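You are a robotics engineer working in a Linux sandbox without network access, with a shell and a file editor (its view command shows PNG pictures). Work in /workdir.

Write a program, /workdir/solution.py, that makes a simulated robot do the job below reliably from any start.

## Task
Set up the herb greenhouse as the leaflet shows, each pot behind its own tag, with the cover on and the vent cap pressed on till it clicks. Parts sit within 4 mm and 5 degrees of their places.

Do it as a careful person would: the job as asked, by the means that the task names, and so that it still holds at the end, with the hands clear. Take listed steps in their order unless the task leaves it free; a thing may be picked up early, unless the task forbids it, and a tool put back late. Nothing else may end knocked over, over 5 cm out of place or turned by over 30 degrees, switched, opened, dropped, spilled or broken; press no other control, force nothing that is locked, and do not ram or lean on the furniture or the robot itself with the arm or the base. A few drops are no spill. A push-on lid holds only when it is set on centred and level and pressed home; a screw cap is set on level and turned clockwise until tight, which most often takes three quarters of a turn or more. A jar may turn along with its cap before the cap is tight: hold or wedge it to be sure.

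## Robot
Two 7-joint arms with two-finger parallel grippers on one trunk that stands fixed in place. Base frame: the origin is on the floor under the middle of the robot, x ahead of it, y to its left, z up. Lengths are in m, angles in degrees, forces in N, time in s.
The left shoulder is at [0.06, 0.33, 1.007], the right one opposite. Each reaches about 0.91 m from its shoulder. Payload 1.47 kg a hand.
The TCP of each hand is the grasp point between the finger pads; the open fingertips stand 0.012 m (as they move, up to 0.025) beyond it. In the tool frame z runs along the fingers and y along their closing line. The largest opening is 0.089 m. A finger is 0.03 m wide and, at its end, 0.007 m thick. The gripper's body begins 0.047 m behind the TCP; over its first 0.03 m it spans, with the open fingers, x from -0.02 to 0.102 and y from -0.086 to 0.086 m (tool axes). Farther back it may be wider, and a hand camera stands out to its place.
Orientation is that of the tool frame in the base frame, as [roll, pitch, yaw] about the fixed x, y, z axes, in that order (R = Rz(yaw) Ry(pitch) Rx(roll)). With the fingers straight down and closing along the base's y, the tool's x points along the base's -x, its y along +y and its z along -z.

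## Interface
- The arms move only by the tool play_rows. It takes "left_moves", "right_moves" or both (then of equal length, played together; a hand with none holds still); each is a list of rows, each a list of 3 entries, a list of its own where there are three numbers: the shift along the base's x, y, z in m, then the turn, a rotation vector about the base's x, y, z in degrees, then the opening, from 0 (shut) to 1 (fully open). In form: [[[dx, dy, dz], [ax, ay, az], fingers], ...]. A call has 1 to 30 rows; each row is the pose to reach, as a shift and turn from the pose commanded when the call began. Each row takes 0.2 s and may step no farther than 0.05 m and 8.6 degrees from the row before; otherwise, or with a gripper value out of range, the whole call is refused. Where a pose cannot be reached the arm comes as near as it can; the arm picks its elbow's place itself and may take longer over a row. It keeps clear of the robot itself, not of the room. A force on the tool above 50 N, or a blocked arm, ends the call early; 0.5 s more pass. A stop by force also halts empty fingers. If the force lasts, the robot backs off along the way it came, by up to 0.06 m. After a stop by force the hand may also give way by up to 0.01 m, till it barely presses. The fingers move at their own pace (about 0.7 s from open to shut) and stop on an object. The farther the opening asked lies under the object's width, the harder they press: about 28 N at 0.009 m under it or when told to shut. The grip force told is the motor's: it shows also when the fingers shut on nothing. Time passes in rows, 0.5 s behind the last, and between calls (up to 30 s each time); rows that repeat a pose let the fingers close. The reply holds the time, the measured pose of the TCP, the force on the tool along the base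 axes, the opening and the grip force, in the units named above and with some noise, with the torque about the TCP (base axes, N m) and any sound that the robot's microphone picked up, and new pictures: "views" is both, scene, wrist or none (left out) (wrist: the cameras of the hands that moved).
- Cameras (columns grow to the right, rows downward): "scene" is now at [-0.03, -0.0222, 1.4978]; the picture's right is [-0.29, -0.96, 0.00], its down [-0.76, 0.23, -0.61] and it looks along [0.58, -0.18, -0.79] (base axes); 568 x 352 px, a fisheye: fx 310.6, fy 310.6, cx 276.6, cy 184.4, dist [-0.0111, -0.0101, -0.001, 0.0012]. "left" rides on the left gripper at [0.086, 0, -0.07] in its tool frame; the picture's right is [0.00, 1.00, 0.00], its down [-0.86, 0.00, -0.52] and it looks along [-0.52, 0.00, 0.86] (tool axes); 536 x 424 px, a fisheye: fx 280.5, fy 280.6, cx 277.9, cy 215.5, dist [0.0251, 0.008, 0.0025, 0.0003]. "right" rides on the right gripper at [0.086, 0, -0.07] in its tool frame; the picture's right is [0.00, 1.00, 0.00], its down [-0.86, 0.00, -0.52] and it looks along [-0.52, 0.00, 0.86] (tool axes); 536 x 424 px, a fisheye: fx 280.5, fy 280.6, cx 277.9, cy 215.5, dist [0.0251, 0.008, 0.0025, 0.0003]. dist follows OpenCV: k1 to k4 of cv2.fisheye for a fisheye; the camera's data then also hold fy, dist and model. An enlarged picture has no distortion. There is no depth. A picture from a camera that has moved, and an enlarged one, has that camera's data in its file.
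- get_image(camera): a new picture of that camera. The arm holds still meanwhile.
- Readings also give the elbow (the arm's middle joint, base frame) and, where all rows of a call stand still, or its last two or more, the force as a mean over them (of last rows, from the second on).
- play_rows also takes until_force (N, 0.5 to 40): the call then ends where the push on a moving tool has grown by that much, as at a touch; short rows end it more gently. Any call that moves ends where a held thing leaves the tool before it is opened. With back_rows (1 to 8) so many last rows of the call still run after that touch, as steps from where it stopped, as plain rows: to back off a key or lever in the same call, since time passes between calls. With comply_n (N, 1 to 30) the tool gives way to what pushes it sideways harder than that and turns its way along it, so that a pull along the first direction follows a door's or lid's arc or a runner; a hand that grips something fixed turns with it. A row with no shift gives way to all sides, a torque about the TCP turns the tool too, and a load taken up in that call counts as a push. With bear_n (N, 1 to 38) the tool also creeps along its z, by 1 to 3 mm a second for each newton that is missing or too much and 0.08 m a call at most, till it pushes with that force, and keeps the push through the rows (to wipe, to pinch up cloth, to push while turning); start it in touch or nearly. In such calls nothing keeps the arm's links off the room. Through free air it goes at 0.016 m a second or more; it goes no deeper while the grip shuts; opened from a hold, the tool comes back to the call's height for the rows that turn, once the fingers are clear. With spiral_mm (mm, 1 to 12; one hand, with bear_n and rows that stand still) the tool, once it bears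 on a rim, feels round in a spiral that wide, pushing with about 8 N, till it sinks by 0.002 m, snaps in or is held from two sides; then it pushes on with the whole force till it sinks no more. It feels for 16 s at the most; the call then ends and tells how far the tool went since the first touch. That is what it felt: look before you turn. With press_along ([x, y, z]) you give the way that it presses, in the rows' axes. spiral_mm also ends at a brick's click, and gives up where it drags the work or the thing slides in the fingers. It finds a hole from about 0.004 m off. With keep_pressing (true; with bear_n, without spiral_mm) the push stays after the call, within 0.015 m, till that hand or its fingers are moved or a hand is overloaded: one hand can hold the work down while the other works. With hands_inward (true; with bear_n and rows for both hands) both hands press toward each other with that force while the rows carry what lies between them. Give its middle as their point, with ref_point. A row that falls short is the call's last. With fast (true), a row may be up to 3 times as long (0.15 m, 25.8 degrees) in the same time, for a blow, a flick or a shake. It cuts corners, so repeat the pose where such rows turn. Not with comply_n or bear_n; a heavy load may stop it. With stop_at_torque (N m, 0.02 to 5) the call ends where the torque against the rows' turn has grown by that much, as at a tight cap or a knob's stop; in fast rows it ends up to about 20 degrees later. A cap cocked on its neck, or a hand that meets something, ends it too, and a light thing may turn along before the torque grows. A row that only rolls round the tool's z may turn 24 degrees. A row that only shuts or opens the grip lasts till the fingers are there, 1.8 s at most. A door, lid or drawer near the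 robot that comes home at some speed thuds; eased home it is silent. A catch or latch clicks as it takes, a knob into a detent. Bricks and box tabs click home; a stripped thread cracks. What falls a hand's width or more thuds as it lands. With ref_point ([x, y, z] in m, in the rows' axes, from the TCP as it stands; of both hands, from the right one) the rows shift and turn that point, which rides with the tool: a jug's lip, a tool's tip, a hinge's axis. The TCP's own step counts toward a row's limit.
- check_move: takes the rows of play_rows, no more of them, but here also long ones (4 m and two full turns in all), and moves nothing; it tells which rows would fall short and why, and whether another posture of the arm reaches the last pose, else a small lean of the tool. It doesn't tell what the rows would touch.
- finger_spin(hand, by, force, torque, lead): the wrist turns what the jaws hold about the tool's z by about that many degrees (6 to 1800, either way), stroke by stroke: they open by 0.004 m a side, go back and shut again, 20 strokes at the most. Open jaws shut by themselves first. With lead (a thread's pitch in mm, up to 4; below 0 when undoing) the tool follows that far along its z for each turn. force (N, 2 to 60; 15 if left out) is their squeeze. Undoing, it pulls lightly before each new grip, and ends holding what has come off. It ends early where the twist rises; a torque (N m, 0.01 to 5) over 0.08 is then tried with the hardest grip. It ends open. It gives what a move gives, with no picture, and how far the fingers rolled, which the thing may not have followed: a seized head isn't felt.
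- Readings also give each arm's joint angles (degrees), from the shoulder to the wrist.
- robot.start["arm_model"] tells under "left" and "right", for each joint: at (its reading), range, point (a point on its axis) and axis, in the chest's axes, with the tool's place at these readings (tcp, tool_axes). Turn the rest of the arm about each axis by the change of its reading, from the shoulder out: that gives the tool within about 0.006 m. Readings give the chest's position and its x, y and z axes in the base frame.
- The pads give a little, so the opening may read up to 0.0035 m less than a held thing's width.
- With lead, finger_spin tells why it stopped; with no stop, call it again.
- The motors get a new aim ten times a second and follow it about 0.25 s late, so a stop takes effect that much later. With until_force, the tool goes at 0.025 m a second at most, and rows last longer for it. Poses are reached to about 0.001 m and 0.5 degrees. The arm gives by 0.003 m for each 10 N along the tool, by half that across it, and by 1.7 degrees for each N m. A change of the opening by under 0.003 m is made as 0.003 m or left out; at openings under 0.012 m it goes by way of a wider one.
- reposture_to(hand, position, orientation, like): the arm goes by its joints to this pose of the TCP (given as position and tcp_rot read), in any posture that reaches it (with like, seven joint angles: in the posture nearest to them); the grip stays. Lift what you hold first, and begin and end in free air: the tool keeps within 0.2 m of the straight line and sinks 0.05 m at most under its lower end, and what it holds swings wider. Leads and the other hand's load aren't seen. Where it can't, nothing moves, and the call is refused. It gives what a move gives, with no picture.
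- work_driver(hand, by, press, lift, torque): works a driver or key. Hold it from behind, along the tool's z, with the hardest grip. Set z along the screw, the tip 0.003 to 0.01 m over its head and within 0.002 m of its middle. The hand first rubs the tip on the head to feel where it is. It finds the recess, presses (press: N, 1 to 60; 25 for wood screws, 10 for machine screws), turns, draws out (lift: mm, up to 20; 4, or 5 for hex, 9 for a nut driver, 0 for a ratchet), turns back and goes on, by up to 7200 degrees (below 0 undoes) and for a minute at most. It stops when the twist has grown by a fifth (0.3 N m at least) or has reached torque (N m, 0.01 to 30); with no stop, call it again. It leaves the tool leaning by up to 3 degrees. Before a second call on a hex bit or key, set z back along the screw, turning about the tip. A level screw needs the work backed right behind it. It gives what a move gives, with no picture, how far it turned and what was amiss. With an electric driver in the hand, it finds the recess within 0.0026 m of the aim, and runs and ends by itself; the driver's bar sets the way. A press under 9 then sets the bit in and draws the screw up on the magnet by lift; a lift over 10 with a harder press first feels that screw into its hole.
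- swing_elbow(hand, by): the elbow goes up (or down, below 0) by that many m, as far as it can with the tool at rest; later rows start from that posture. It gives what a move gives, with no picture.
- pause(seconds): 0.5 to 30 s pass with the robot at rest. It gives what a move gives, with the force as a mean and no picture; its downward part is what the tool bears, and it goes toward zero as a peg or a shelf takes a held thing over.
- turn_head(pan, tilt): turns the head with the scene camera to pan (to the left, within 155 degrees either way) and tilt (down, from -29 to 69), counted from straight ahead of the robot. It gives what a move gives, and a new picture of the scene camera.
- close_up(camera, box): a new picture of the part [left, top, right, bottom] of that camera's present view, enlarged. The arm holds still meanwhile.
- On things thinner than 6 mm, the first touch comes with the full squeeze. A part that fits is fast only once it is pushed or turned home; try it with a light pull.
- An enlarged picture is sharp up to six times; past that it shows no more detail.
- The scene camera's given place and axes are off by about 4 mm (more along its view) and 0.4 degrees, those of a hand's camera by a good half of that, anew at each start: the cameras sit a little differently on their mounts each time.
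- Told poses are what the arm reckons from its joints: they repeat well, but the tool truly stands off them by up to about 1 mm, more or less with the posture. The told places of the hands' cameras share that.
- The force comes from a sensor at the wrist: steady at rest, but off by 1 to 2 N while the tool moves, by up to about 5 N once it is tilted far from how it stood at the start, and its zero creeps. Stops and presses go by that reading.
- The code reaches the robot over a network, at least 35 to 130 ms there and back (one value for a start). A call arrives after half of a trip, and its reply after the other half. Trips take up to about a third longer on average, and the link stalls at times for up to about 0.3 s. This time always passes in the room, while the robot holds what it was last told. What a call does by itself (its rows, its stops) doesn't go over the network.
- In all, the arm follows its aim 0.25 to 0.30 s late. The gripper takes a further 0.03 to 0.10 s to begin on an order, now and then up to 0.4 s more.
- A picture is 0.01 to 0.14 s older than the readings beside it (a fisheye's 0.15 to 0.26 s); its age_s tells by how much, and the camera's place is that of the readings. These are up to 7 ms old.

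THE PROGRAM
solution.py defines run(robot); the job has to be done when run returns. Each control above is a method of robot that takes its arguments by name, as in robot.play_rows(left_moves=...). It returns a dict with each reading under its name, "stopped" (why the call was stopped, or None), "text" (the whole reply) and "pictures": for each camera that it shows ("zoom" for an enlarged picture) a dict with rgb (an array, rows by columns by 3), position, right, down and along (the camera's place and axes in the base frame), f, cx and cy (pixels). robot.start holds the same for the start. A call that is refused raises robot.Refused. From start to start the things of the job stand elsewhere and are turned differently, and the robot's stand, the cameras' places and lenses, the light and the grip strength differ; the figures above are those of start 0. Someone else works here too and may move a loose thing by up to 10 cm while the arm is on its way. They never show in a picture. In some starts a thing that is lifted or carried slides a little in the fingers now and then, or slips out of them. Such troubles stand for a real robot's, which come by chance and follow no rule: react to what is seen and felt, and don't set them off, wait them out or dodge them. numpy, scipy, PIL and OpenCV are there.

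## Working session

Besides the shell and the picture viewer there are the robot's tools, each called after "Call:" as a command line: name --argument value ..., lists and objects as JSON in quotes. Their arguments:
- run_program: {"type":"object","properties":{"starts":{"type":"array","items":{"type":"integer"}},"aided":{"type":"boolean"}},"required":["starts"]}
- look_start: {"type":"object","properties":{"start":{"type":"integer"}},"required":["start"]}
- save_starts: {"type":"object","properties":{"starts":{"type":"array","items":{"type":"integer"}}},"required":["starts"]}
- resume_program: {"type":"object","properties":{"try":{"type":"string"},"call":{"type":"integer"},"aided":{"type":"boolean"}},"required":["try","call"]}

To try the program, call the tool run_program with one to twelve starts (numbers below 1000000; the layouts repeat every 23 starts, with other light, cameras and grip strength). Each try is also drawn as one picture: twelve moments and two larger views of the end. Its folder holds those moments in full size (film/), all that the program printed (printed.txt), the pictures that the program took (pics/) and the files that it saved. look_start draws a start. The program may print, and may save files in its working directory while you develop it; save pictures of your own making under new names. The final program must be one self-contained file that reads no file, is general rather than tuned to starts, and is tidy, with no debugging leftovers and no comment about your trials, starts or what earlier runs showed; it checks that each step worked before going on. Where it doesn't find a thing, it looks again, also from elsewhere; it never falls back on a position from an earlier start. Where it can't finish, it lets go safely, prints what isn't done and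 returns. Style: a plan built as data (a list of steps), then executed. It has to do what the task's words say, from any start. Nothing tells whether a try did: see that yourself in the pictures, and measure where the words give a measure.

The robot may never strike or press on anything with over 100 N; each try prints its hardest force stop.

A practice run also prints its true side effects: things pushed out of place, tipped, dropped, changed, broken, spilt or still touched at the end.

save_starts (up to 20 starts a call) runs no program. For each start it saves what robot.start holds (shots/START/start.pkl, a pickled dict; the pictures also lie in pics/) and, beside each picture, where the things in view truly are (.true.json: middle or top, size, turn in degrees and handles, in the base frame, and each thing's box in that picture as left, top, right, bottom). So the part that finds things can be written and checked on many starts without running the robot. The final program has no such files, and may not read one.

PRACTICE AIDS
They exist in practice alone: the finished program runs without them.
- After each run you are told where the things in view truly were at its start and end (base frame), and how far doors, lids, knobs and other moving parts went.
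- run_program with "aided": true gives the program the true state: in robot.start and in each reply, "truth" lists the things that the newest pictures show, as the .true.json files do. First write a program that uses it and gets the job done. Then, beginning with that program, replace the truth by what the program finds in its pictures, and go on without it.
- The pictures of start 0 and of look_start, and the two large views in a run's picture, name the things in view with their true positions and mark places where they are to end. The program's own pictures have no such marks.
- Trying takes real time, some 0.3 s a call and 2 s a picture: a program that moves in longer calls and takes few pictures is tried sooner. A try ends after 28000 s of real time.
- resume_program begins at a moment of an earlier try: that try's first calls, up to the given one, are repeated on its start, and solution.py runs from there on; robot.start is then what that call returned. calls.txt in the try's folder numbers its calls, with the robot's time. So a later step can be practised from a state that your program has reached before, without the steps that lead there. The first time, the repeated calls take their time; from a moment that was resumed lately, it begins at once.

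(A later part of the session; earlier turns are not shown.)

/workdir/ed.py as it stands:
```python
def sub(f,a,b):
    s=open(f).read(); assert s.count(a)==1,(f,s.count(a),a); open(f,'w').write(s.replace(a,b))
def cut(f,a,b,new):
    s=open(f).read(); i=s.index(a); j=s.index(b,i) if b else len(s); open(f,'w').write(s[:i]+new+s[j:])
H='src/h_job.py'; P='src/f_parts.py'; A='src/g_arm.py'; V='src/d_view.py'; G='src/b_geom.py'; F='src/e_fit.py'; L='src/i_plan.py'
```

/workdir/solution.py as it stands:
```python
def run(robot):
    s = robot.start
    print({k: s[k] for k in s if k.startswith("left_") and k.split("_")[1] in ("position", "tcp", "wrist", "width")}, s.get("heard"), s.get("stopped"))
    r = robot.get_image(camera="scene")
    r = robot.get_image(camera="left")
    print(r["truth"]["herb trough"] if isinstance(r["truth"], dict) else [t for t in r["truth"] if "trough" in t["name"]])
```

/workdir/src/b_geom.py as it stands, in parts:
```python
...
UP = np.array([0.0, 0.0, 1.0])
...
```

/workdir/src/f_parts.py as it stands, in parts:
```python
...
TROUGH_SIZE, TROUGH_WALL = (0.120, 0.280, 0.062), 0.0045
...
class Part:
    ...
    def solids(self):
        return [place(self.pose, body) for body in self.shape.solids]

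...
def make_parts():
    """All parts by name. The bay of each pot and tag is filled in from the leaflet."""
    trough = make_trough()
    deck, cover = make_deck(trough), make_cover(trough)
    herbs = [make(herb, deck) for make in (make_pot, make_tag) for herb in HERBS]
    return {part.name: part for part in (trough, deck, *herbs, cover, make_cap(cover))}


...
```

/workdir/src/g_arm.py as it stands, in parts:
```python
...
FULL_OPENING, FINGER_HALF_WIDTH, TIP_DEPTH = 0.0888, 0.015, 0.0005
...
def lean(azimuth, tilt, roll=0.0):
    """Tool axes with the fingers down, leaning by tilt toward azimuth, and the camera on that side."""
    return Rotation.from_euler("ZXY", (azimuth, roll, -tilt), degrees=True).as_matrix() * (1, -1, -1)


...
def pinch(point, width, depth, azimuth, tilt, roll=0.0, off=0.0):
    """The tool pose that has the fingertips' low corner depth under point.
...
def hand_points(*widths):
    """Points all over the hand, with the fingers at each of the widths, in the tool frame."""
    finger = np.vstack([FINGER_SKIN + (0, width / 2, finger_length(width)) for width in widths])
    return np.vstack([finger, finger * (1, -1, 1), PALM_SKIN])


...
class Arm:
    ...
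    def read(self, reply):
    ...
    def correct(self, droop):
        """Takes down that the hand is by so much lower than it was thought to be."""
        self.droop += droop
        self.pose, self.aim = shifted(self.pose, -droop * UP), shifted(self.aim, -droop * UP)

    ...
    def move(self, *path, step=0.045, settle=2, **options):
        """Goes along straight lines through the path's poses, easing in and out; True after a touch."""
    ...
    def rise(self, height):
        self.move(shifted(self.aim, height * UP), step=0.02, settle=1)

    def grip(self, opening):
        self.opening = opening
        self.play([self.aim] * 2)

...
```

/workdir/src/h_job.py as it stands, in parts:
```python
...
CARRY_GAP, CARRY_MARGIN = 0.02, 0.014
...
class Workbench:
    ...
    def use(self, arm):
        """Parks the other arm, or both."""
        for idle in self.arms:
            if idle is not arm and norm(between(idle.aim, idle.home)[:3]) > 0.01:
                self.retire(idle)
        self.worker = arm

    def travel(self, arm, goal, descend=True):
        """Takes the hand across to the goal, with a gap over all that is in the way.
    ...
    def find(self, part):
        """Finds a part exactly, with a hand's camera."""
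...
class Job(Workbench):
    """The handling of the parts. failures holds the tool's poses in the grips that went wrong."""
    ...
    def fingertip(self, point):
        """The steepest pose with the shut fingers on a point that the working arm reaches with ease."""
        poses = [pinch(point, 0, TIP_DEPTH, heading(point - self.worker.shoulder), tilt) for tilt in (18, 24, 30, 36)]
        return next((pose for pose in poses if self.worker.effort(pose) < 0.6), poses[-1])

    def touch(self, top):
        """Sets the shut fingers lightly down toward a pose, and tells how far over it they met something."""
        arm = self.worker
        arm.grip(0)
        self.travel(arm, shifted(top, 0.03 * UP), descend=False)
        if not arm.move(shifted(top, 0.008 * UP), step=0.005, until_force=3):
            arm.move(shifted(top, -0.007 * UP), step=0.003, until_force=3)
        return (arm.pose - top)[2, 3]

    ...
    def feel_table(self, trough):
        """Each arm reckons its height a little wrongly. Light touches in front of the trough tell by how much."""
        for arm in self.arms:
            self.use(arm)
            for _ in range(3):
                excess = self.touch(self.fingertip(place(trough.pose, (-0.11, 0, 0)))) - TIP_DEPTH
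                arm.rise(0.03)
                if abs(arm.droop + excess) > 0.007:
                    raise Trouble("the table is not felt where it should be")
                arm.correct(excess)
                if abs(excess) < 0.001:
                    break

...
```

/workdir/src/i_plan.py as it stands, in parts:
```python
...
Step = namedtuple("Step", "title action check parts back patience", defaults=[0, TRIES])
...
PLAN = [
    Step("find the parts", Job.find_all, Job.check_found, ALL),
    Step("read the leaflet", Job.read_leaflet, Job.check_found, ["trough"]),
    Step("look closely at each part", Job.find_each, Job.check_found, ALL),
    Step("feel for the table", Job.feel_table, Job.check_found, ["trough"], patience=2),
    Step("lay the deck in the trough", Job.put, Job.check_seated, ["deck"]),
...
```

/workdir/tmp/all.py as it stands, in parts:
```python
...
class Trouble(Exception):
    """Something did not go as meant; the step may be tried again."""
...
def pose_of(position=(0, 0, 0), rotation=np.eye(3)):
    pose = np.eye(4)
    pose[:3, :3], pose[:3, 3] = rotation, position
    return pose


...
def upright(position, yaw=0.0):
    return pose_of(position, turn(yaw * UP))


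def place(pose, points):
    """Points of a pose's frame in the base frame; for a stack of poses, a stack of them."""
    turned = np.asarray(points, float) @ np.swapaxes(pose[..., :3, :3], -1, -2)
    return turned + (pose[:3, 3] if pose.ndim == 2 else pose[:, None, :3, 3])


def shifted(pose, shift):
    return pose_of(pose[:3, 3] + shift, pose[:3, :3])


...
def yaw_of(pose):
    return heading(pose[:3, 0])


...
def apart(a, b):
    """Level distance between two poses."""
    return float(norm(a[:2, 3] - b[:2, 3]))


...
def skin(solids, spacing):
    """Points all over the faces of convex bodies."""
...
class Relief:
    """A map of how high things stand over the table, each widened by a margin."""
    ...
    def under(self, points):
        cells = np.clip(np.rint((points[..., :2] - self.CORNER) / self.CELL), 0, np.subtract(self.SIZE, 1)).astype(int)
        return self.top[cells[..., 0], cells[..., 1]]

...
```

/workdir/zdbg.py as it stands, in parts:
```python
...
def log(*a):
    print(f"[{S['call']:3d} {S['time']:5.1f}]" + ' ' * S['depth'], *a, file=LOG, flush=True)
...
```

Call:
resume_program --try "runs/049_start15" --call 38 --aided true

```text
start 15: the program ran to its end; ended at 72 s after 2 calls; force stops 0; side effects: none; picture: runs/052_start15/film.png
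truly, at the start (base frame, m): herb trough middle [0.715, -0.004, 0.771], turned -78.0 degrees; pot deck middle [0.677, -0.244, 0.777], turned -2.0 degrees; basil pot middle [0.675, 0.24, 0.789], turned -90.0 degrees; basil tag middle [0.766, 0.34, 0.775], turned -90.0 degrees; chives pot middle [0.765, 0.24, 0.789], turned -40.0 degrees; chives tag middle [0.636, 0.34, 0.775], turned -90.0 degrees; sage pot middle [0.585, 0.24, 0.789], turned 10.0 degrees; sage tag middle [0.701, 0.34, 0.775], turned -90.0 degrees; clear cover middle [0.672, -0.375, 0.798], turned -2.0 degrees; vent cap middle [0.575, 0.34, 0.757], turned -90.0 degrees; left herb greenhouse board middle [0.69, 0.285, 0.758], turned -90.0 degrees; right herb greenhouse board middle [0.674, -0.309, 0.751], turned -92.0 degrees
truly, at the end (base frame, m): herb trough middle [0.775, 0.001, 0.771], turned -78.0 degrees; pot deck middle [0.677, -0.244, 0.777], turned -2.0 degrees; basil pot middle [0.675, 0.24, 0.789], turned -90.0 degrees; chives pot middle [0.765, 0.24, 0.789], turned -40.0 degrees; chives tag middle [0.636, 0.34, 0.775], turned -90.0 degrees; sage pot middle [0.585, 0.24, 0.789], turned 10.0 degrees; sage tag middle [0.701, 0.34, 0.775], turned -90.0 degrees; clear cover middle [0.672, -0.375, 0.798], turned -2.0 degrees; vent cap middle [0.575, 0.34, 0.757], turned -90.0 degrees; right herb greenhouse board middle [0.674, -0.309, 0.751], turned -92.0 degrees; left herb greenhouse board middle [0.69, 0.285, 0.758], turned -90.0 degrees; herb greenhouse leaflet middle [0.978, -0.013, 0.873], turned -90.0 degrees
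{'left_position': [0.6122, -0.0296, 0.7977], 'left_tcp_rot': [-179.7, -18.0, -33.3], 'left_wrist_force': [0.4, 0.2, 0.3], 'left_width': 0.0} None None
[{'name': 'herb trough', 'centre': [0.775, 0.001, 0.771], 'size': [0.28, 0.12, 0.062], 'yaw': -78.0, 'tilt': 0, 'foot_top_z': [0.74, 0.802]}]
```

Call:
resume_program --try "runs/049_start15" --call 39 --aided true

```text
start 15: the program ran to its end; ended at 74 s after 2 calls; force stops 0; side effects: none; picture: runs/053_start15/film.png
truly, at the start (base frame, m): herb trough middle [0.715, -0.004, 0.771], turned -78.0 degrees; pot deck middle [0.677, -0.244, 0.777], turned -2.0 degrees; basil pot middle [0.675, 0.24, 0.789], turned -90.0 degrees; basil tag middle [0.766, 0.34, 0.775], turned -90.0 degrees; chives pot middle [0.765, 0.24, 0.789], turned -40.0 degrees; chives tag middle [0.636, 0.34, 0.775], turned -90.0 degrees; sage pot middle [0.585, 0.24, 0.789], turned 10.0 degrees; sage tag middle [0.701, 0.34, 0.775], turned -90.0 degrees; clear cover middle [0.672, -0.375, 0.798], turned -2.0 degrees; vent cap middle [0.575, 0.34, 0.757], turned -90.0 degrees; left herb greenhouse board middle [0.69, 0.285, 0.758], turned -90.0 degrees; right herb greenhouse board middle [0.674, -0.309, 0.751], turned -92.0 degrees
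truly, at the end (base frame, m): herb trough middle [0.775, 0.001, 0.771], turned -78.0 degrees; pot deck middle [0.677, -0.244, 0.777], turned -2.0 degrees; basil pot middle [0.675, 0.24, 0.789], turned -90.0 degrees; chives tag middle [0.636, 0.34, 0.775], turned -90.0 degrees; sage pot middle [0.585, 0.24, 0.789], turned 10.0 degrees; sage tag middle [0.701, 0.34, 0.775], turned -90.0 degrees; clear cover middle [0.672, -0.375, 0.798], turned -2.0 degrees; vent cap middle [0.575, 0.34, 0.757], turned -90.0 degrees; right herb greenhouse board middle [0.674, -0.309, 0.751], turned -92.0 degrees; left herb greenhouse board middle [0.69, 0.285, 0.758], turned -90.0 degrees; herb greenhouse leaflet middle [0.978, -0.013, 0.873], turned -90.0 degrees
{'left_position': [0.6125, -0.03, 0.7748], 'left_tcp_rot': [-179.7, -18.0, -33.3], 'left_wrist_force': [0.7, 0.2, 0.1], 'left_width': 0.0} None None
[{'name': 'herb trough', 'centre': [0.775, 0.001, 0.771], 'size': [0.28, 0.12, 0.062], 'yaw': -78.0, 'tilt': 0, 'foot_top_z': [0.74, 0.802]}]
```

Call:
resume_program --try "runs/049_start15" --call 37 --aided true

```text
start 15: the program ran to its end; ended at 69 s after 2 calls; force stops 0; side effects: none; picture: runs/054_start15/film.png
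truly, at the start (base frame, m): herb trough middle [0.715, -0.004, 0.771], turned -78.0 degrees; pot deck middle [0.677, -0.244, 0.777], turned -2.0 degrees; basil pot middle [0.675, 0.24, 0.789], turned -90.0 degrees; basil tag middle [0.766, 0.34, 0.775], turned -90.0 degrees; chives pot middle [0.765, 0.24, 0.789], turned -40.0 degrees; chives tag middle [0.636, 0.34, 0.775], turned -90.0 degrees; sage pot middle [0.585, 0.24, 0.789], turned 10.0 degrees; sage tag middle [0.701, 0.34, 0.775], turned -90.0 degrees; clear cover middle [0.672, -0.375, 0.798], turned -2.0 degrees; vent cap middle [0.575, 0.34, 0.757], turned -90.0 degrees; left herb greenhouse board middle [0.69, 0.285, 0.758], turned -90.0 degrees; right herb greenhouse board middle [0.674, -0.309, 0.751], turned -92.0 degrees
truly, at the end (base frame, m): herb trough middle [0.715, -0.004, 0.771], turned -78.0 degrees; pot deck middle [0.677, -0.244, 0.777], turned -2.0 degrees; basil pot middle [0.675, 0.24, 0.789], turned -90.0 degrees; chives pot middle [0.765, 0.24, 0.789], turned -40.0 degrees; chives tag middle [0.636, 0.34, 0.775], turned -90.0 degrees; sage pot middle [0.585, 0.24, 0.789], turned 10.0 degrees; sage tag middle [0.701, 0.34, 0.775], turned -90.0 degrees; clear cover middle [0.672, -0.375, 0.798], turned -2.0 degrees; right herb greenhouse board middle [0.674, -0.309, 0.751], turned -92.0 degrees; herb greenhouse leaflet middle [0.978, -0.013, 0.873], turned -90.0 degrees
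{'left_position': [0.655, -0.2224, 0.9144], 'left_tcp_rot': [-179.9, -35.1, -42.8], 'left_wrist_force': [1.2, 0.2, 0.1], 'left_width': 0.0} None None
[{'name': 'herb trough', 'centre': [0.715, -0.004, 0.771], 'size': [0.28, 0.12, 0.062], 'yaw': -78.0, 'tilt': 0, 'foot_top_z': [0.74, 0.802]}]
```

```bash
cd /workdir && cp old/solution_049.py solution.py && cat mkd.sh mk.sh zcfg.py && cat zhooks.py | head -120
```

```text
#!/bin/bash
cd /workdir; cat src/*.py zdbg.py zhooks.py "$@" > solution.py; python3 -c "import ast;ast.parse(open('solution.py').read())"
#!/bin/bash
cat "$@" > /workdir/solution.py
INJECT = {'tag': 1, 'cover': 1, 'cap': 1, 'pot': 1, 'deck': 1}; SEED = 9; WHEN = (0.0, 0.7)
def mv_(m): return f'{m.purpose} {m.cost:.2f} {m.arm.side[0]} {m.lean} -> {ps(m.target)}' if m.arm else 'none'
wrap(Arm, 'calibrate', lambda s, o, fits, v: log('calibrate', f'{fits[0][3].support:.2f}', between(CAMERA_MOUNT, s.mount) * ([1000] * 3 + [1] * 3)))
wrap(Job, 'put', None, lambda s, p: f'=== PUT {p.name}')
def a_closer(s, o, f, part, guess, wide):
    find, views = o
    log('closer', part.name, f'{find.score:.2f}', 'rest', [r is find.rest for r in part.shape.rests].index(True), ps(find.pose), vs(part, find.pose, views[-1].key))
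    for v in views: mark('closer ' + part.name, v, find.pose, find.rest.outlines)
wrap(Workbench, 'look_closer', a_closer)
wrap(Workbench, 'right_way_up', lambda s, o, f, v, p, q: p.shape.vents and log('way up', ps(o), vs(p, o, v[-1].key)))
wrap(Job, 'look_over', None, lambda s, *p: '=== LOOK OVER')
wrap(Job, 'approach', lambda s, o, f, p, m: f and (fitlog('take', p, f[:2], 1) or log(f'   check sup {f[2][3].support:.2f} seen {f[2][3].seen:.2f}')), lambda s, p, m: f'TAKE {p.name} {mv_(m)}')
wrap(Job, 'sight_load', lambda s, o, f, arm, v: fitlog(f'load({len(f)})', arm.load, f, 1))
wrap(Job, 'sight_trough', lambda s, o, f, v: fitlog('trough', s.trough, f[:1], 1))
wrap(Job, 'sight_seat', lambda s, o, f, v, p: p.setting.mark and fitlog('seat', p.base, [(a, b, c, d) for a, b, c, d in f], 1))
wrap(Job, 'let_go', None, lambda s, arm, o: f'let go {arm.load.name} over seat {(arm.load.pose - arm.load.seat_pose())[:3,3]*1000}')
wrap(Job, 'check_seated', lambda s, o, f, p: fitlog('seated', p, f, 2))
wrap(Job, 'press', None, lambda s, p: '=== PRESS')
wrap(Job, 'recover', None, lambda s: '=== RECOVER')
wrap(Job, 'set_down', None, lambda s, arm, t: f'SET DOWN {ps(t)}')
PLAN[:] = [s._replace(action=getattr(Job, s.action.__name__), check=getattr(Job, s.check.__name__)) for s in PLAN]
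wrap(Job, 'touch', lambda s, o, f, p: log('touch', None if o is None else round(o * 1000, 1)))
def a_trim(s, o, f, goal, lw):
    pts = place(s.held, s.load.skin); log('trim left', (np.abs(place(goal, pts) - place(s.pose, pts)).max(0) * 1000).round(2).tolist(), 'calls', S['call'] - S['c0'])
def b_trim(s, goal, lw):
    pts = place(s.held, s.load.skin); S['c0'] = S['call']; return f"trim {s.load.name} {(np.abs(place(goal, pts) - place(s.pose, pts)).max(0) * 1000).round(2).tolist()}"
wrap(Arm, 'trim', a_trim, b_trim)
wrap(Job, 'drag', None, lambda s, p, m: f'DRAG {p.name} {mv_(m)} shift {(m.target - p.pose)[:3, 3] * 1000}')
```

```bash
cd /workdir && python3 - <<'E'
exec(open('ed.py').read())
sub(H,'''    def touch(self, top):
        """Sets the shut fingers lightly down toward a pose, and tells how far over it they met something."""
        arm = self.worker
        arm.grip(0)
        self.travel(arm, shifted(top, 0.03 * UP), descend=False)
''','''    def touch(self, top, clearance=0.03):
        """Sets the shut fingers lightly down toward a pose, and tells how far over it they met something."""
        arm = self.worker
        arm.grip(0)
        self.travel(arm, shifted(top, clearance * UP), descend=False)
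''')
sub(H,'''        for arm in self.arms:
            self.use(arm)
            for _ in range(3):
                excess = self.touch(self.fingertip(place(trough.pose, (-0.11, 0, 0)))) - TIP_DEPTH
                arm.rise(0.03)
                if abs(arm.droop + excess) > 0.007:
                    raise Trouble("the table is not felt where it should be")
                arm.correct(excess)
''','''        pose, clearance = trough.pose, TROUGH_SIZE[2] + CARRY_GAP
        for arm in self.arms:
            for _ in range(3):
                self.use(arm)
                excess = self.touch(self.fingertip(place(pose, (-0.11, 0, 0))), clearance) - TIP_DEPTH
                arm.rise(clearance)
                self.find(trough)
                if apart(pose, trough.pose) > 0.01:
                    raise Trouble("the trough is no longer where it was")
                if abs(excess) > 0.006:
                    raise Trouble("the table is not felt where it should be")
                arm.correct(excess)
''')
E
sed -i 's/lambda s, o, f, p: log(.touch., None/lambda s, o, f, p, *a: log("touch", None/' zhooks.py
cat > zshove.py <<'E'


def shove(job, trough):
    arm = job.arms[0]
    seed = int(abs(trough.pose[1, 3]) * 1e3 + abs(sum(job.robot.start['left_position'])) * 1e4)
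    want = SHOVES[seed % len(SHOVES)]
    want = min(want, 0.872 - place(trough.pose, trough.skin)[:, 0].max())
    log('SHOVE', want)
    job.use(arm)
    way = trough.pose[:3, 0]
    start = place(trough.pose, (-0.095 if want > 0 else -0.01, 0, 0.02))
    arm.grip(0)
    tool = pinch(start, 0, TIP_DEPTH, yaw_of(trough.pose), 12)
    job.travel(arm, shifted(tool, 0.07 * UP), descend=False)
    arm.move(tool, step=0.01)
    arm.move(shifted(tool, way * (want + (0.004 if want > 0 else -0.028))), step=0.006)
    arm.move(shifted(arm.aim, -np.sign(want) * 0.006 * way), step=0.006)
    arm.rise(0.09)


SHOVES = [0.1, -0.05, -0.09, 0.1]
PLAN.insert(3, Step("shove", shove, Job.check_found, ["trough"], patience=1))
E
./mkd.sh zshove.py
```

```text
(no output)
```

Call:
run_program --starts '[164,165,166,167,168,169,170,171]' --aided true

```text
start 164: the program ran to its end; ended at 519 s after 284 calls; force stops 0; side effects: none; picture: runs/055_start164/film.png
truly, at the start (base frame, m): herb trough middle [0.696, -0.007, 0.771], turned -101.0 degrees; pot deck middle [0.676, -0.257, 0.777], turned 4.0 degrees; basil pot middle [0.677, 0.241, 0.789], turned -92.0 degrees; basil tag middle [0.771, 0.338, 0.775], turned -92.0 degrees; chives pot middle [0.767, 0.238, 0.789], turned -42.0 degrees; chives tag middle [0.641, 0.342, 0.775], turned -92.0 degrees; sage pot middle [0.587, 0.244, 0.789], turned 8.0 degrees; sage tag middle [0.706, 0.34, 0.775], turned -92.0 degrees; clear cover middle [0.684, -0.388, 0.798], turned 4.0 degrees; vent cap middle [0.58, 0.344, 0.757], turned -92.0 degrees
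truly, at the end (base frame, m): herb trough middle [0.78, -0.022, 0.771], turned -101.0 degrees; pot deck middle [0.78, -0.022, 0.805], turned -101.0 degrees; basil pot middle [0.809, 0.052, 0.793], turned -95.0 degrees; basil tag middle [0.76, 0.061, 0.807], turned -101.0 degrees; chives pot middle [0.795, -0.025, 0.793], turned -38.0 degrees; chives tag middle [0.745, -0.015, 0.807], turned -101.0 degrees; sage pot middle [0.779, -0.1, 0.793], turned 13.0 degrees; sage tag middle [0.73, -0.092, 0.807], turned -101.0 degrees; clear cover middle [0.78, -0.023, 0.842], turned 79.0 degrees; vent cap middle [0.78, -0.023, 0.889], turned -55.0 degrees; right herb greenhouse board middle [0.68, -0.322, 0.751], turned -86.0 degrees
feel for the table: the trough is no longer where it was
The greenhouse is set up.
calls 284 time 518.7

start 165: the program ran to its end; ended at 594 s after 300 calls; force stops 0; side effects: none; picture: runs/055_start165/film.png
truly, at the start (base frame, m): herb trough middle [0.704, -0.011, 0.771], turned -91.0 degrees; pot deck middle [0.701, -0.259, 0.777], turned -7.0 degrees; basil pot middle [0.682, 0.243, 0.789], turned -85.0 degrees; basil tag middle [0.764, 0.35, 0.775], turned -85.0 degrees; chives pot middle [0.771, 0.25, 0.789], turned -35.0 degrees; chives tag middle [0.634, 0.339, 0.775], turned -85.0 degrees; sage pot middle [0.577, 0.226, 0.789], turned 135.0 degrees; sage tag middle [0.699, 0.345, 0.775], turned -85.0 degrees; clear cover middle [0.685, -0.389, 0.798], turned -7.0 degrees; vent cap middle [0.574, 0.335, 0.757], turned -85.0 degrees; left herb greenhouse board middle [0.693, 0.289, 0.758], turned -85.0 degrees; right herb greenhouse board middle [0.693, -0.324, 0.751], turned -97.0 degrees
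truly, at the end (base frame, m): herb trough middle [0.623, -0.009, 0.771], turned -89.0 degrees; pot deck middle [0.624, -0.01, 0.805], turned -89.0 degrees; basil pot middle [0.636, 0.069, 0.793], turned -86.0 degrees; basil tag middle [0.587, 0.068, 0.807], turned -89.0 degrees; chives pot middle [0.638, -0.01, 0.793], turned -30.0 degrees; chives tag middle [0.588, -0.011, 0.807], turned -89.0 degrees; sage pot middle [0.639, -0.087, 0.793], turned 135.0 degrees; sage tag middle [0.589, -0.089, 0.807], turned -89.0 degrees; clear cover middle [0.624, -0.01, 0.843], turned -89.0 degrees; vent cap middle [0.624, -0.01, 0.889], turned -72.0 degrees; right herb greenhouse board middle [0.693, -0.324, 0.751], turned -97.0 degrees
shove: the left arm fell short of its aim (out of reach)
feel for the table: the trough is no longer where it was
The greenhouse is set up.
calls 300 time 593.8

start 166: the program ran to its end; ended at 2136 s after 693 calls; force stops 0; side effects: none; picture: runs/055_start166/film.png
truly, at the start (base frame, m): herb trough middle [0.706, 0.112, 0.771], turned -84.0 degrees; pot deck middle [0.696, -0.153, 0.777], turned -3.0 degrees; basil pot middle [0.675, 0.34, 0.789], turned -90.0 degrees; basil tag middle [0.765, 0.44, 0.775], turned -90.0 degrees; chives pot middle [0.75, 0.338, 0.789], turned -91.0 degrees; chives tag middle [0.635, 0.44, 0.775], turned -90.0 degrees; sage pot middle [0.585, 0.34, 0.789], turned 10.0 degrees; sage tag middle [0.7, 0.44, 0.775], turned -90.0 degrees; clear cover middle [0.69, -0.284, 0.798], turned -3.0 degrees; vent cap middle [0.575, 0.44, 0.757], turned -90.0 degrees; left herb greenhouse board middle [0.69, 0.385, 0.758], turned -90.0 degrees
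truly, at the end (base frame, m): herb trough middle [0.789, 0.121, 0.771], turned -84.0 degrees; pot deck middle [0.696, -0.153, 0.777], turned -3.0 degrees; basil pot middle [0.675, 0.34, 0.789], turned -90.0 degrees; basil tag middle [0.765, 0.44, 0.775], turned -90.0 degrees; chives pot middle [0.75, 0.338, 0.789], turned -91.0 degrees; chives tag middle [0.635, 0.44, 0.775], turned -90.0 degrees; sage pot middle [0.585, 0.34, 0.789], turned 10.0 degrees; sage tag middle [0.7, 0.44, 0.775], turned -90.0 degrees; clear cover middle [0.69, -0.284, 0.798], turned -3.0 degrees; vent cap middle [0.575, 0.44, 0.757], turned -90.0 degrees; left herb greenhouse board middle [0.69, 0.385, 0.758], turned -90.0 degrees
feel for the table: the trough is no longer where it was
lay the deck in the trough: the fingers met something over the deck
lay the deck in the trough: the deck can't be laid so that it can be put in
lay the deck in the trough: the deck can't be laid so that it can be put in
lay the deck in the trough: the deck slipped out of the fingers
lay the deck in the trough: the deck can't be laid so that it can be put in
lay the deck in the trough: the deck can't be laid so that it can be put in
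lay the deck in the trough: the deck can't be laid so that it can be put in
lay the deck in the trough: the deck can't be laid so that it can be put in
lay the deck in the trough: the deck can't be laid so that it can be put in
Not done: lay the deck in the trough; hang the sage pot in its hole; hang the chives pot in its hole; hang the basil pot in its hole; look over the pots; stick the sage tag in its slot; stick the chives tag in its slot; stick the basil tag in its slot; look over the pots and tags; put the cover on; set the cap on the vent; press the cap till it clicks
calls 693 time 2136.1

start 167: the program ran to its end; ended at 554 s after 300 calls; force stops 0; side effects: none; picture: runs/055_start167/film.png
truly, at the start (base frame, m): herb trough middle [0.696, -0.005, 0.771], turned -91.0 degrees; pot deck middle [0.669, -0.236, 0.777], turned 2.0 degrees; basil pot middle [0.675, 0.24, 0.789], turned -90.0 degrees; basil tag middle [0.766, 0.34, 0.775], turned -90.0 degrees; chives pot middle [0.765, 0.24, 0.789], turned -40.0 degrees; chives tag middle [0.636, 0.34, 0.775], turned -90.0 degrees; sage pot middle [0.601, 0.229, 0.789], turned 81.0 degrees; sage tag middle [0.701, 0.34, 0.775], turned -90.0 degrees; clear cover middle [0.674, -0.367, 0.798], turned 2.0 degrees; vent cap middle [0.575, 0.34, 0.757], turned -90.0 degrees; right herb greenhouse board middle [0.671, -0.301, 0.751], turned -88.0 degrees
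truly, at the end (base frame, m): herb trough middle [0.789, -0.005, 0.771], turned -91.0 degrees; pot deck middle [0.79, -0.005, 0.805], turned -91.0 degrees; basil pot middle [0.804, 0.073, 0.793], turned -76.0 degrees; basil tag middle [0.755, 0.074, 0.807], turned -91.0 degrees; chives pot middle [0.804, -0.005, 0.793], turned -26.0 degrees; chives tag middle [0.754, -0.004, 0.807], turned -91.0 degrees; sage pot middle [0.802, -0.082, 0.793], turned 93.0 degrees; sage tag middle [0.752, -0.082, 0.807], turned -91.0 degrees; clear cover middle [0.791, -0.004, 0.842], turned -91.0 degrees; vent cap middle [0.791, -0.004, 0.889], turned -60.0 degrees; right herb greenhouse board middle [0.671, -0.301, 0.751], turned -88.0 degrees
feel for the table: the trough is no longer where it was
put the cover on: the cover is no longer where it was
The greenhouse is set up.
calls 300 time 554.2

start 168: the program ran to its end; ended at 582 s after 306 calls; force stops 0; side effects: none; picture: runs/055_start168/film.png
truly, at the start (base frame, m): herb trough middle [0.709, -0.002, 0.771], turned -100.0 degrees; pot deck middle [0.699, -0.239, 0.777], turned -1.0 degrees; basil pot middle [0.673, 0.243, 0.789], turned -89.0 degrees; basil tag middle [0.761, 0.345, 0.775], turned -89.0 degrees; chives pot middle [0.763, 0.245, 0.789], turned -39.0 degrees; chives tag middle [0.632, 0.342, 0.775], turned -89.0 degrees; sage pot middle [0.598, 0.236, 0.789], turned 26.0 degrees; sage tag middle [0.697, 0.344, 0.775], turned -89.0 degrees; clear cover middle [0.696, -0.37, 0.798], turned -1.0 degrees; vent cap middle [0.571, 0.341, 0.757], turned -89.0 degrees; right herb greenhouse board middle [0.697, -0.304, 0.751], turned -91.0 degrees
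truly, at the end (base frame, m): herb trough middle [0.779, -0.015, 0.771], turned -101.0 degrees; pot deck middle [0.779, -0.016, 0.805], turned -101.0 degrees; basil pot middle [0.808, 0.059, 0.793], turned -87.0 degrees; basil tag middle [0.758, 0.067, 0.807], turned -101.0 degrees; chives pot middle [0.793, -0.017, 0.793], turned -33.0 degrees; chives tag middle [0.744, -0.009, 0.807], turned -101.0 degrees; sage pot middle [0.778, -0.095, 0.793], turned 16.0 degrees; sage tag middle [0.73, -0.086, 0.807], turned -101.0 degrees; clear cover middle [0.78, -0.015, 0.842], turned 79.0 degrees; vent cap middle [0.78, -0.015, 0.889], turned -55.0 degrees
feel for the table: the trough is no longer where it was
The greenhouse is set up.
calls 306 time 582.0

start 169: the program ran to its end; ended at 520 s after 277 calls; force stops 0; side effects: none; picture: runs/055_start169/film.png
truly, at the start (base frame, m): herb trough middle [0.73, -0.014, 0.771], turned -85.0 degrees; pot deck middle [0.674, -0.248, 0.777], turned -1.0 degrees; basil pot middle [0.675, 0.24, 0.789], turned -90.0 degrees; basil tag middle [0.766, 0.34, 0.775], turned -90.0 degrees; chives pot middle [0.765, 0.24, 0.789], turned -40.0 degrees; chives tag middle [0.636, 0.34, 0.775], turned -90.0 degrees; sage pot middle [0.567, 0.224, 0.789], turned -36.0 degrees; sage tag middle [0.701, 0.34, 0.775], turned -90.0 degrees; clear cover middle [0.671, -0.379, 0.798], turned -1.0 degrees; vent cap middle [0.575, 0.34, 0.757], turned -90.0 degrees; right herb greenhouse board middle [0.672, -0.313, 0.751], turned -91.0 degrees; left herb greenhouse board middle [0.69, 0.285, 0.758], turned -90.0 degrees
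truly, at the end (base frame, m): herb trough middle [0.651, -0.021, 0.771], turned -85.0 degrees; pot deck middle [0.651, -0.021, 0.805], turned -85.0 degrees; basil pot middle [0.659, 0.058, 0.793], turned -84.0 degrees; basil tag middle [0.609, 0.054, 0.807], turned -85.0 degrees; chives pot middle [0.665, -0.02, 0.793], turned -51.0 degrees; chives tag middle [0.615, -0.024, 0.807], turned -85.0 degrees; sage pot middle [0.671, -0.098, 0.793], turned -46.0 degrees; sage tag middle [0.622, -0.102, 0.807], turned -85.0 degrees; clear cover middle [0.652, -0.021, 0.842], turned -85.0 degrees; vent cap middle [0.652, -0.021, 0.889], turned -100.0 degrees; right herb greenhouse board middle [0.672, -0.313, 0.751], turned -91.0 degrees
shove: the left arm fell short of its aim (out of reach)
feel for the table: the trough is no longer where it was
The greenhouse is set up.
calls 277 time 519.9

start 170: the program ran to its end; ended at 473 s after 164 calls; force stops 0; side effects: none; picture: runs/055_start170/film.png
truly, at the start (base frame, m): herb trough middle [0.725, 0.092, 0.771], turned -82.0 degrees; pot deck middle [0.693, -0.152, 0.777], turned 2.0 degrees; basil pot middle [0.669, 0.338, 0.789], turned -88.0 degrees; basil tag middle [0.755, 0.441, 0.775], turned -88.0 degrees; chives pot middle [0.771, 0.329, 0.789], turned -146.0 degrees; chives tag middle [0.625, 0.436, 0.775], turned -88.0 degrees; sage pot middle [0.579, 0.334, 0.789], turned 12.0 degrees; sage tag middle [0.69, 0.439, 0.775], turned -88.0 degrees; clear cover middle [0.698, -0.283, 0.798], turned 2.0 degrees; vent cap middle [0.575, 0.418, 0.757], turned -61.0 degrees; right herb greenhouse board middle [0.695, -0.217, 0.751], turned -88.0 degrees; left herb greenhouse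 board middle [0.682, 0.383, 0.758], turned -88.0 degrees
truly, at the end (base frame, m): herb trough middle [0.787, 0.1, 0.771], turned -83.0 degrees; pot deck middle [0.694, -0.152, 0.777], turned 2.0 degrees; basil pot middle [0.669, 0.338, 0.789], turned -88.0 degrees; basil tag middle [0.755, 0.441, 0.775], turned -88.0 degrees; chives pot middle [0.771, 0.329, 0.789], turned -146.0 degrees; chives tag middle [0.625, 0.436, 0.775], turned -88.0 degrees; sage pot middle [0.579, 0.334, 0.789], turned 12.0 degrees; sage tag middle [0.69, 0.439, 0.775], turned -88.0 degrees; clear cover middle [0.698, -0.283, 0.798], turned 2.0 degrees; vent cap middle [0.575, 0.418, 0.757], turned -61.0 degrees; left herb greenhouse board middle [0.682, 0.383, 0.758], turned -88.0 degrees
feel for the table: the trough is no longer where it was
lay the deck in the trough: the fingers met something over the deck
lay the deck in the trough: the fingers met something over the deck
lay the deck in the trough: the fingers met something over the deck
lay the deck in the trough: the fingers met something over the deck
lay the deck in the trough: the fingers met something over the deck
lay the deck in the trough: no hand can get at the deck
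lay the deck in the trough: no hand can get at the deck
lay the deck in the trough: no hand can get at the deck
lay the deck in the trough: no hand can get at the deck
Not done: lay the deck in the trough; hang the sage pot in its hole; hang the chives pot in its hole; hang the basil pot in its hole; look over the pots; stick the sage tag in its slot; stick the chives tag in its slot; stick the basil tag in its slot; look over the pots and tags; put the cover on; set the cap on the vent; press the cap till it clicks
calls 164 time 472.8

start 171: the program ran to its end; ended at 506 s after 267 calls; force stops 0; side effects: none; picture: runs/055_start171/film.png
truly, at the start (base frame, m): herb trough middle [0.718, -0.049, 0.771], turned -105.0 degrees; pot deck middle [0.699, -0.315, 0.777], turned -5.0 degrees; basil pot middle [0.675, 0.19, 0.789], turned -90.0 degrees; basil tag middle [0.765, 0.29, 0.775], turned -90.0 degrees; chives pot middle [0.779, 0.205, 0.789], turned 24.0 degrees; chives tag middle [0.635, 0.29, 0.775], turned -90.0 degrees; sage pot middle [0.585, 0.19, 0.789], turned 10.0 degrees; sage tag middle [0.7, 0.29, 0.775], turned -90.0 degrees; clear cover middle [0.689, -0.445, 0.798], turned -5.0 degrees; vent cap middle [0.581, 0.278, 0.757], turned -159.0 degrees; right herb greenhouse board middle [0.694, -0.38, 0.751], turned -95.0 degrees
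truly, at the end (base frame, m): herb trough middle [0.678, -0.037, 0.771], turned -104.0 degrees; pot deck middle [0.679, -0.037, 0.805], turned -104.0 degrees; basil pot middle [0.712, 0.035, 0.793], turned -88.0 degrees; basil tag middle [0.663, 0.047, 0.807], turned -104.0 degrees; chives pot middle [0.693, -0.041, 0.793], turned 24.0 degrees; chives tag middle [0.644, -0.029, 0.807], turned -104.0 degrees; sage pot middle [0.674, -0.116, 0.793], turned 15.0 degrees; sage tag middle [0.625, -0.103, 0.807], turned -104.0 degrees; clear cover middle [0.679, -0.036, 0.842], turned 76.0 degrees; vent cap middle [0.679, -0.036, 0.889], turned -157.0 degrees; right herb greenhouse board middle [0.694, -0.38, 0.751], turned -95.0 degrees
shove: the left arm fell short of its aim (out of reach)
feel for the table: the trough is no longer where it was
The greenhouse is set up.
calls 267 time 506.1
```

```bash
cd /workdir && grep -A400 'PUT deck' runs/055_start170/log.txt | cut -c1-230 | head -50; echo ....; grep -E 'TAKE|SET DOWN|TROUBLE|let go' runs/055_start166/log.txt | cut -c1-200 | head -40
```

```text
[ 68 144.6] === PUT deck
[ 69 146.9]  . r play 6 [745.7  79.9 930.6] w 0.0888 g 0.1 F [ 0.3 -0.4 -1.2] [ 18  50  20  66 -25  32  13]  
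[ 70 146.9]  calibrate 0.89 [ 0.1  1.1 -4.3 -0.2 -0.1 -0. ]
[ 71 146.9]  search trough 1.00 rest 0 [786.  101.3 740. ] y7.3 t0.0 | err [-1.   1.3  0. ] yaw 0.3 true tilt 0
[ 72 150.2]  . r play 11 [ 702.2 -148.3  937.2] w 0.0888 g 0.1 F [ 0.4 -0.5 -0.2] [ -2  31  23  87 -15  50   9]  
[ 73 150.2]  calibrate 0.94 [ 0.2  1.  -4.2 -0.3 -0.2 -0.1]
[ 74 150.2]  search deck 1.00 rest 0 [ 693.1 -151.   765. ] y91.6 t0.0 | err [0.1 1.  0. ] yaw -0.4 true tilt 0
[ 74 150.2]  TAKE deck seat 1.89 r [-268.4   30.     0.     0. ] -> [786.  101.3 793.7] y7.3 t0.0
[ 75 155.8]   . r play 16 [ 694.1 -190.6  845.2] w 0.04 g 0.0 F [-0.1 -0.8 -0.5] [-30  53  49  82  -8  55 -83]  
[ 76 155.8]  take deck sup 0.93 seen 0.98 moved [ 0.2 -0.7  0.7  0.   0.   0.1] | err [0.3 0.3 0.7] yaw -0.2 true tilt 0
[ 76 155.8]     check sup 1.00 seen 0.97
[ 77 159.1]  . r play 14 [ 694.6 -189.6  803.8] w 0.04 g 0.1 F [ 0.  -0.8 -0.3] [-29  57  47  83 -10  51 -84] stopped in row 12 (right hand): the force on the tool changed by as mu 
[ 77 159.1]  TROUBLE in put the fingers met something over the deck
[ 77 159.1] === RECOVER
[ 78 160.8]  . r play 5 [ 694.4 -190.4  824.4] w 0.04 g 0.0 F [-0.2 -0.9 -0.3] [-30  55  48  83  -9  53 -84]  
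[ 78 160.8] === PUT deck
[ 79 164.3]  . r play 14 [746.   79.8 929.9] w 0.0883 g 0.0 F [ 0.6  0.1 -0.4] [ 24  48  10  67 -12  30   6]  
[ 80 164.3]  search trough 1.00 rest 0 [786.1 101.1 740. ] y7.4 t0.0 | err [-0.9  1.1  0. ] yaw 0.4 true tilt 0
[ 81 167.4]  . r play 11 [ 702.7 -146.8  924.9] w 0.0883 g 0.0 F [ 0.5 -0.2 -0.1] [10 30  8 88 -5 47  3]  
[ 82 167.4]  search deck 1.00 rest 3 [ 693.2 -150.6  766. ] y91.6 t0.4 | err [0.2 1.4 1. ] yaw -0.4 true tilt 0
[ 83 178.7]   . r play 7 [655.7 -86.6 927.7] w 0.0883 g 0.0 F [ 0.5 -0.1 -0.3] [ 16  20   7 106 -10  29  14]  
[ 85 181.3]   . r play 9 [ 719.3 -213.7  928.4] w 0.0883 g 0.1 F [ 0.5 -0.5 -0.2] [ 4 30  7 87 -3 48 -4]  
[ 86 181.3]   search deck 1.00 rest 0 [ 693.  -150.9  765. ] y91.7 t0.0 | err [-0.   1.1  0. ] yaw -0.3 true tilt 0
[ 86 181.3]   search deck 1.00 rest 2 [ 693.3 -151.1  766.1] y91.6 t0.3 | err [0.4 0.9 1.1] yaw -0.4 true tilt 0
[ 86 181.3]  closer deck 1.04 rest 0 [ 693.1 -150.9  765.3] y91.7 t0.0 | err [0.1 1.1 0.3] yaw -0.3 true tilt 0
[ 86 181.3]  TAKE deck seat 2.87 r [-268.3   30.     0.     0. ] -> [786.1 101.1 793.7] y7.4 t0.0
[ 87 199.7]   . r play 16 [ 694.  -190.5  845.6] w 0.0397 g 0.2 F [ 0.5 -0.7 -0.8] [-22  47  35  82   6  55 -91]  
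[ 88 199.7]  take deck sup 0.94 seen 0.94 moved [ 0.1 -0.4  0.2  0.   0.   0.1] | err [0.2 0.7 0.5] yaw -0.3 true tilt 0
[ 88 199.7]     check sup 1.00 seen 0.97
[ 89 202.9]  . r play 14 [ 694.5 -189.9  803.7] w 0.0397 g 0.1 F [-0.1 -0.6 -0.2] [-21  51  34  83   5  51 -92] stopped in row 11 (right hand): the force on the tool changed by as mu 
[ 89 202.9]  TROUBLE in put the fingers met something over the deck
[ 89 202.9] === RECOVER
[ 90 204.6]  . r play 5 [ 694.7 -190.1  823.9] w 0.0397 g 0.0 F [ 0.1 -0.6 -0.8] [-21  49  35  83   6  53 -92]  
[ 90 204.6] === PUT deck
[ 91 208.1]  . r play 14 [746.4  79.9 930.3] w 0.0888 g 0.0 F [ 0.8 -0.1 -0.7] [31 48  0 67  0 30  0]  
[ 92 208.1]  search trough 1.00 rest 0 [786.  100.9 740. ] y7.4 t0.0 | err [-1.   0.9  0. ] yaw 0.4 true tilt 0
[ 93 211.2]  . r play 11 [ 702.6 -146.3  925. ] w 0.0888 g 0.0 F [ 0.3 -0.3 -0.2] [19 30 -4 88  3 48 -2]  
[ 94 211.2]  search deck 1.00 rest 0 [ 693.  -150.9  765. ] y91.6 t0.0 | err [-0.   1.1  0. ] yaw -0.4 true tilt 0
[ 95 223.1]   . r play 7 [655.8 -86.2 926.3] w 0.0888 g 0.0 F [ 0.4 -0.4 -0.4] [ 27  21  -5 106  -3  28   9]  
[ 97 225.8]   . r play 9 [ 718.7 -213.9  927.6] w 0.0888 g 0.1 F [ 0.4 -0.6 -0.2] [ 12  30  -4  87   5  48 -10]  
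[ 98 225.8]   search deck 1.00 rest 0 [ 692.9 -151.1  765. ] y91.7 t0.0 | err [-0.1  0.9  0. ] yaw -0.3 true tilt 0
[ 98 225.8]   search deck 1.00 rest 2 [ 693.4 -150.7  765.9] y91.6 t0.3 | err [0.5 1.3 0.9] yaw -0.4 true tilt 0
[ 98 225.8]  closer deck 1.04 rest 0 [ 693.2 -150.8  765.8] y91.7 t0.0 | err [0.2 1.2 0.8] yaw -0.3 true tilt 0
[ 98 225.8]  TAKE deck seat 4.05 r [-268.3   30.     0.     0. ] -> [786.  100.9 793.7] y7.4 t0.0
[ 99 243.1]   . r play 16 [ 694.  -189.8  846. ] w 0.0403 g 0.0 F [ 0.2 -0.6 -0.7] [-12  44  22  82  18  56 -98]  
[100 243.1]  take deck sup 0.97 seen 0.95 moved [-0.  -0.4 -0.2  0.   0.   0.1] | err [0.2 0.8 0.6] yaw -0.3 true tilt 0
[100 243.1]     check sup 1.00 seen 0.97
[101 246.5]  . r play 15 [ 694.5 -190.   803.6] w 0.0403 g 0.1 F [ 0.6 -0.7 -0.5] [-12  48  22  83  18  52 -99] stopped in row 12 (right hand): the force on the tool changed by as mu 
[101 246.5]  TROUBLE in put the fingers met something over the deck
[101 246.5] === RECOVER
....
[ 65 131.4]  TAKE deck seat 6.84 r [87.4 35.   0.   0. ] -> [789.4 120.  793.7] y6.0 t0.0
[ 68 139.4]  TROUBLE in put the fingers met something over the deck
[ 77 161.2]  TAKE deck aside 0.25 r [87.3  0.   0.   0. ] -> [ 696.2 -153.2  765. ] y87.4 t0.0
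[ 82 184.5]  SET DOWN [ 696.2 -153.2  765. ] y87.4 t0.0
[ 84 190.0]   let go deck over seat [ -92.7 -273.5  -27.6]
[ 92 210.7]  TAKE deck aside 0.25 r [87.3  0.   0.   0. ] -> [ 696.2 -153.2  765. ] y87.4 t0.0
[ 97 235.9]  SET DOWN [ 696.2 -153.2  765. ] y87.4 t0.0
[ 99 241.5]   let go deck over seat [ -93.1 -273.8  -27.6]
[107 261.2]  TAKE deck aside 0.25 r [87.3  0.   0.   0. ] -> [ 696.2 -153.2  765. ] y87.4 t0.0
[112 284.3]  SET DOWN [ 696.2 -153.2  765. ] y87.4 t0.0
[114 289.9]   let go deck over seat [ -92.8 -273.7  -27.9]
[122 310.8]  TAKE deck aside 0.25 r [87.3  0.   0.   0. ] -> [ 696.2 -153.2  765. ] y87.4 t0.0
[127 334.5]  SET DOWN [ 696.2 -153.2  765. ] y87.4 t0.0
[129 340.2]   let go deck over seat [ -92.6 -273.8  -27.7]
[137 361.0]  TAKE deck aside 0.25 r [87.4  0.   0.   0. ] -> [ 696.2 -153.2  765. ] y87.4 t0.0
[142 385.3]  SET DOWN [ 696.2 -153.2  765. ] y87.4 t0.0
[144 390.8]   let go deck over seat [ -92.6 -273.6  -27.6]
[146 393.8]  TROUBLE in put the deck can't be laid so that it can be put in
[155 416.0]  TAKE deck aside 0.25 r [87.4  0.   0.   0. ] -> [ 696.2 -153.2  765. ] y87.4 t0.0
[160 438.1]  SET DOWN [ 696.2 -153.2  765. ] y87.4 t0.0
[162 443.6]   let go deck over seat [ -93.  -273.7  -27.6]
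[170 461.9]  TAKE deck aside 0.25 r [87.4  0.   0.   0. ] -> [ 696.2 -153.2  765. ] y87.4 t0.0
[175 484.5]  SET DOWN [ 696.2 -153.2  765. ] y87.4 t0.0
[177 490.0]   let go deck over seat [ -92.7 -273.2  -27.5]
[185 509.7]  TAKE deck aside 0.25 r [87.4  0.   0.   0. ] -> [ 696.2 -153.2  765. ] y87.4 t0.0
[190 531.3]  SET DOWN [ 696.2 -153.2  765. ] y87.4 t0.0
[192 536.7]   let go deck over seat [ -92.4 -273.2  -27.5]
[200 557.1]  TAKE deck aside 0.25 r [87.4  0.   0.   0. ] -> [ 696.2 -153.2  765. ] y87.4 t0.0
[205 578.8]  SET DOWN [ 696.2 -153.2  765. ] y87.4 t0.0
[207 584.3]   let go deck over seat [ -92.1 -273.3  -27.8]
[215 604.3]  TAKE deck aside 0.25 r [87.4  0.   0.   0. ] -> [ 696.2 -153.2  765. ] y87.4 t0.0
[220 626.9]  SET DOWN [ 696.2 -153.2  765. ] y87.4 t0.0
[222 632.4]   let go deck over seat [ -92.5 -273.2  -27.5]
[224 635.4]  TROUBLE in put the deck can't be laid so that it can be put in
[233 657.4]  TAKE deck aside 0.25 r [87.3  0.   0.   0. ] -> [ 696.2 -153.2  765. ] y87.4 t0.0
[238 680.0]  SET DOWN [ 696.2 -153.2  765. ] y87.4 t0.0
[240 685.5]   let go deck over seat [ -92.7 -273.1  -27.3]
[248 705.3]  TAKE deck aside 0.25 r [87.4  0.   0.   0. ] -> [ 696.2 -153.2  765. ] y87.4 t0.0
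[253 728.9]  SET DOWN [ 696.2 -153.2  765. ] y87.4 t0.0
[255 734.4]   let go deck over seat [ -92.7 -273.2  -27.4]
```

```bash
cd /workdir && cat > tmp/t1.py <<'E'
import glob
exec(''.join(open(f).read() for f in sorted(glob.glob('src/*.py'))))
P=make_parts()
cover=P['cover']; cover.pose=upright((0.698,-0.283,0.75),92)
tool=pose_of((0.6945,-0.1899,0.8037),lean(91.6,30))
R=Relief(cover.solids(),0.74)
for name,pts in (('palm1',skin([box((-0.02, 0.102), (-0.086, 0.086), (-0.077, -0.047))],0.003)),('palm2',skin([box((-0.05, 0.11), (-0.07, 0.07), (-0.25, -0.077))],0.004)),('model',hand_points(0.04))):
    w=place(tool,pts); g=w[:,2]-R.under(w); i=g.argmin(); print(name,g[i].round(4),pts[i].round(3),w[i].round(3))
deck=P['deck']; deck.pose=upright((0.693,-0.151,0.765),91.6); h=deck.holds[0]
print(pinch(place(deck.pose,h.point),h.width,h.depth,91.6,30)[:3,3])
E
python3 tmp/t1.py
```

```text
palm1 0.0074 [-0.02  -0.086 -0.047] [ 0.61  -0.233  0.834]
palm2 -0.0016 [-0.05  -0.005 -0.077] [ 0.692 -0.272  0.845]
model 0.0074 [-0.02  -0.086 -0.047] [ 0.61  -0.233  0.834]
[ 0.69408774 -0.18994173  0.79507973]
```

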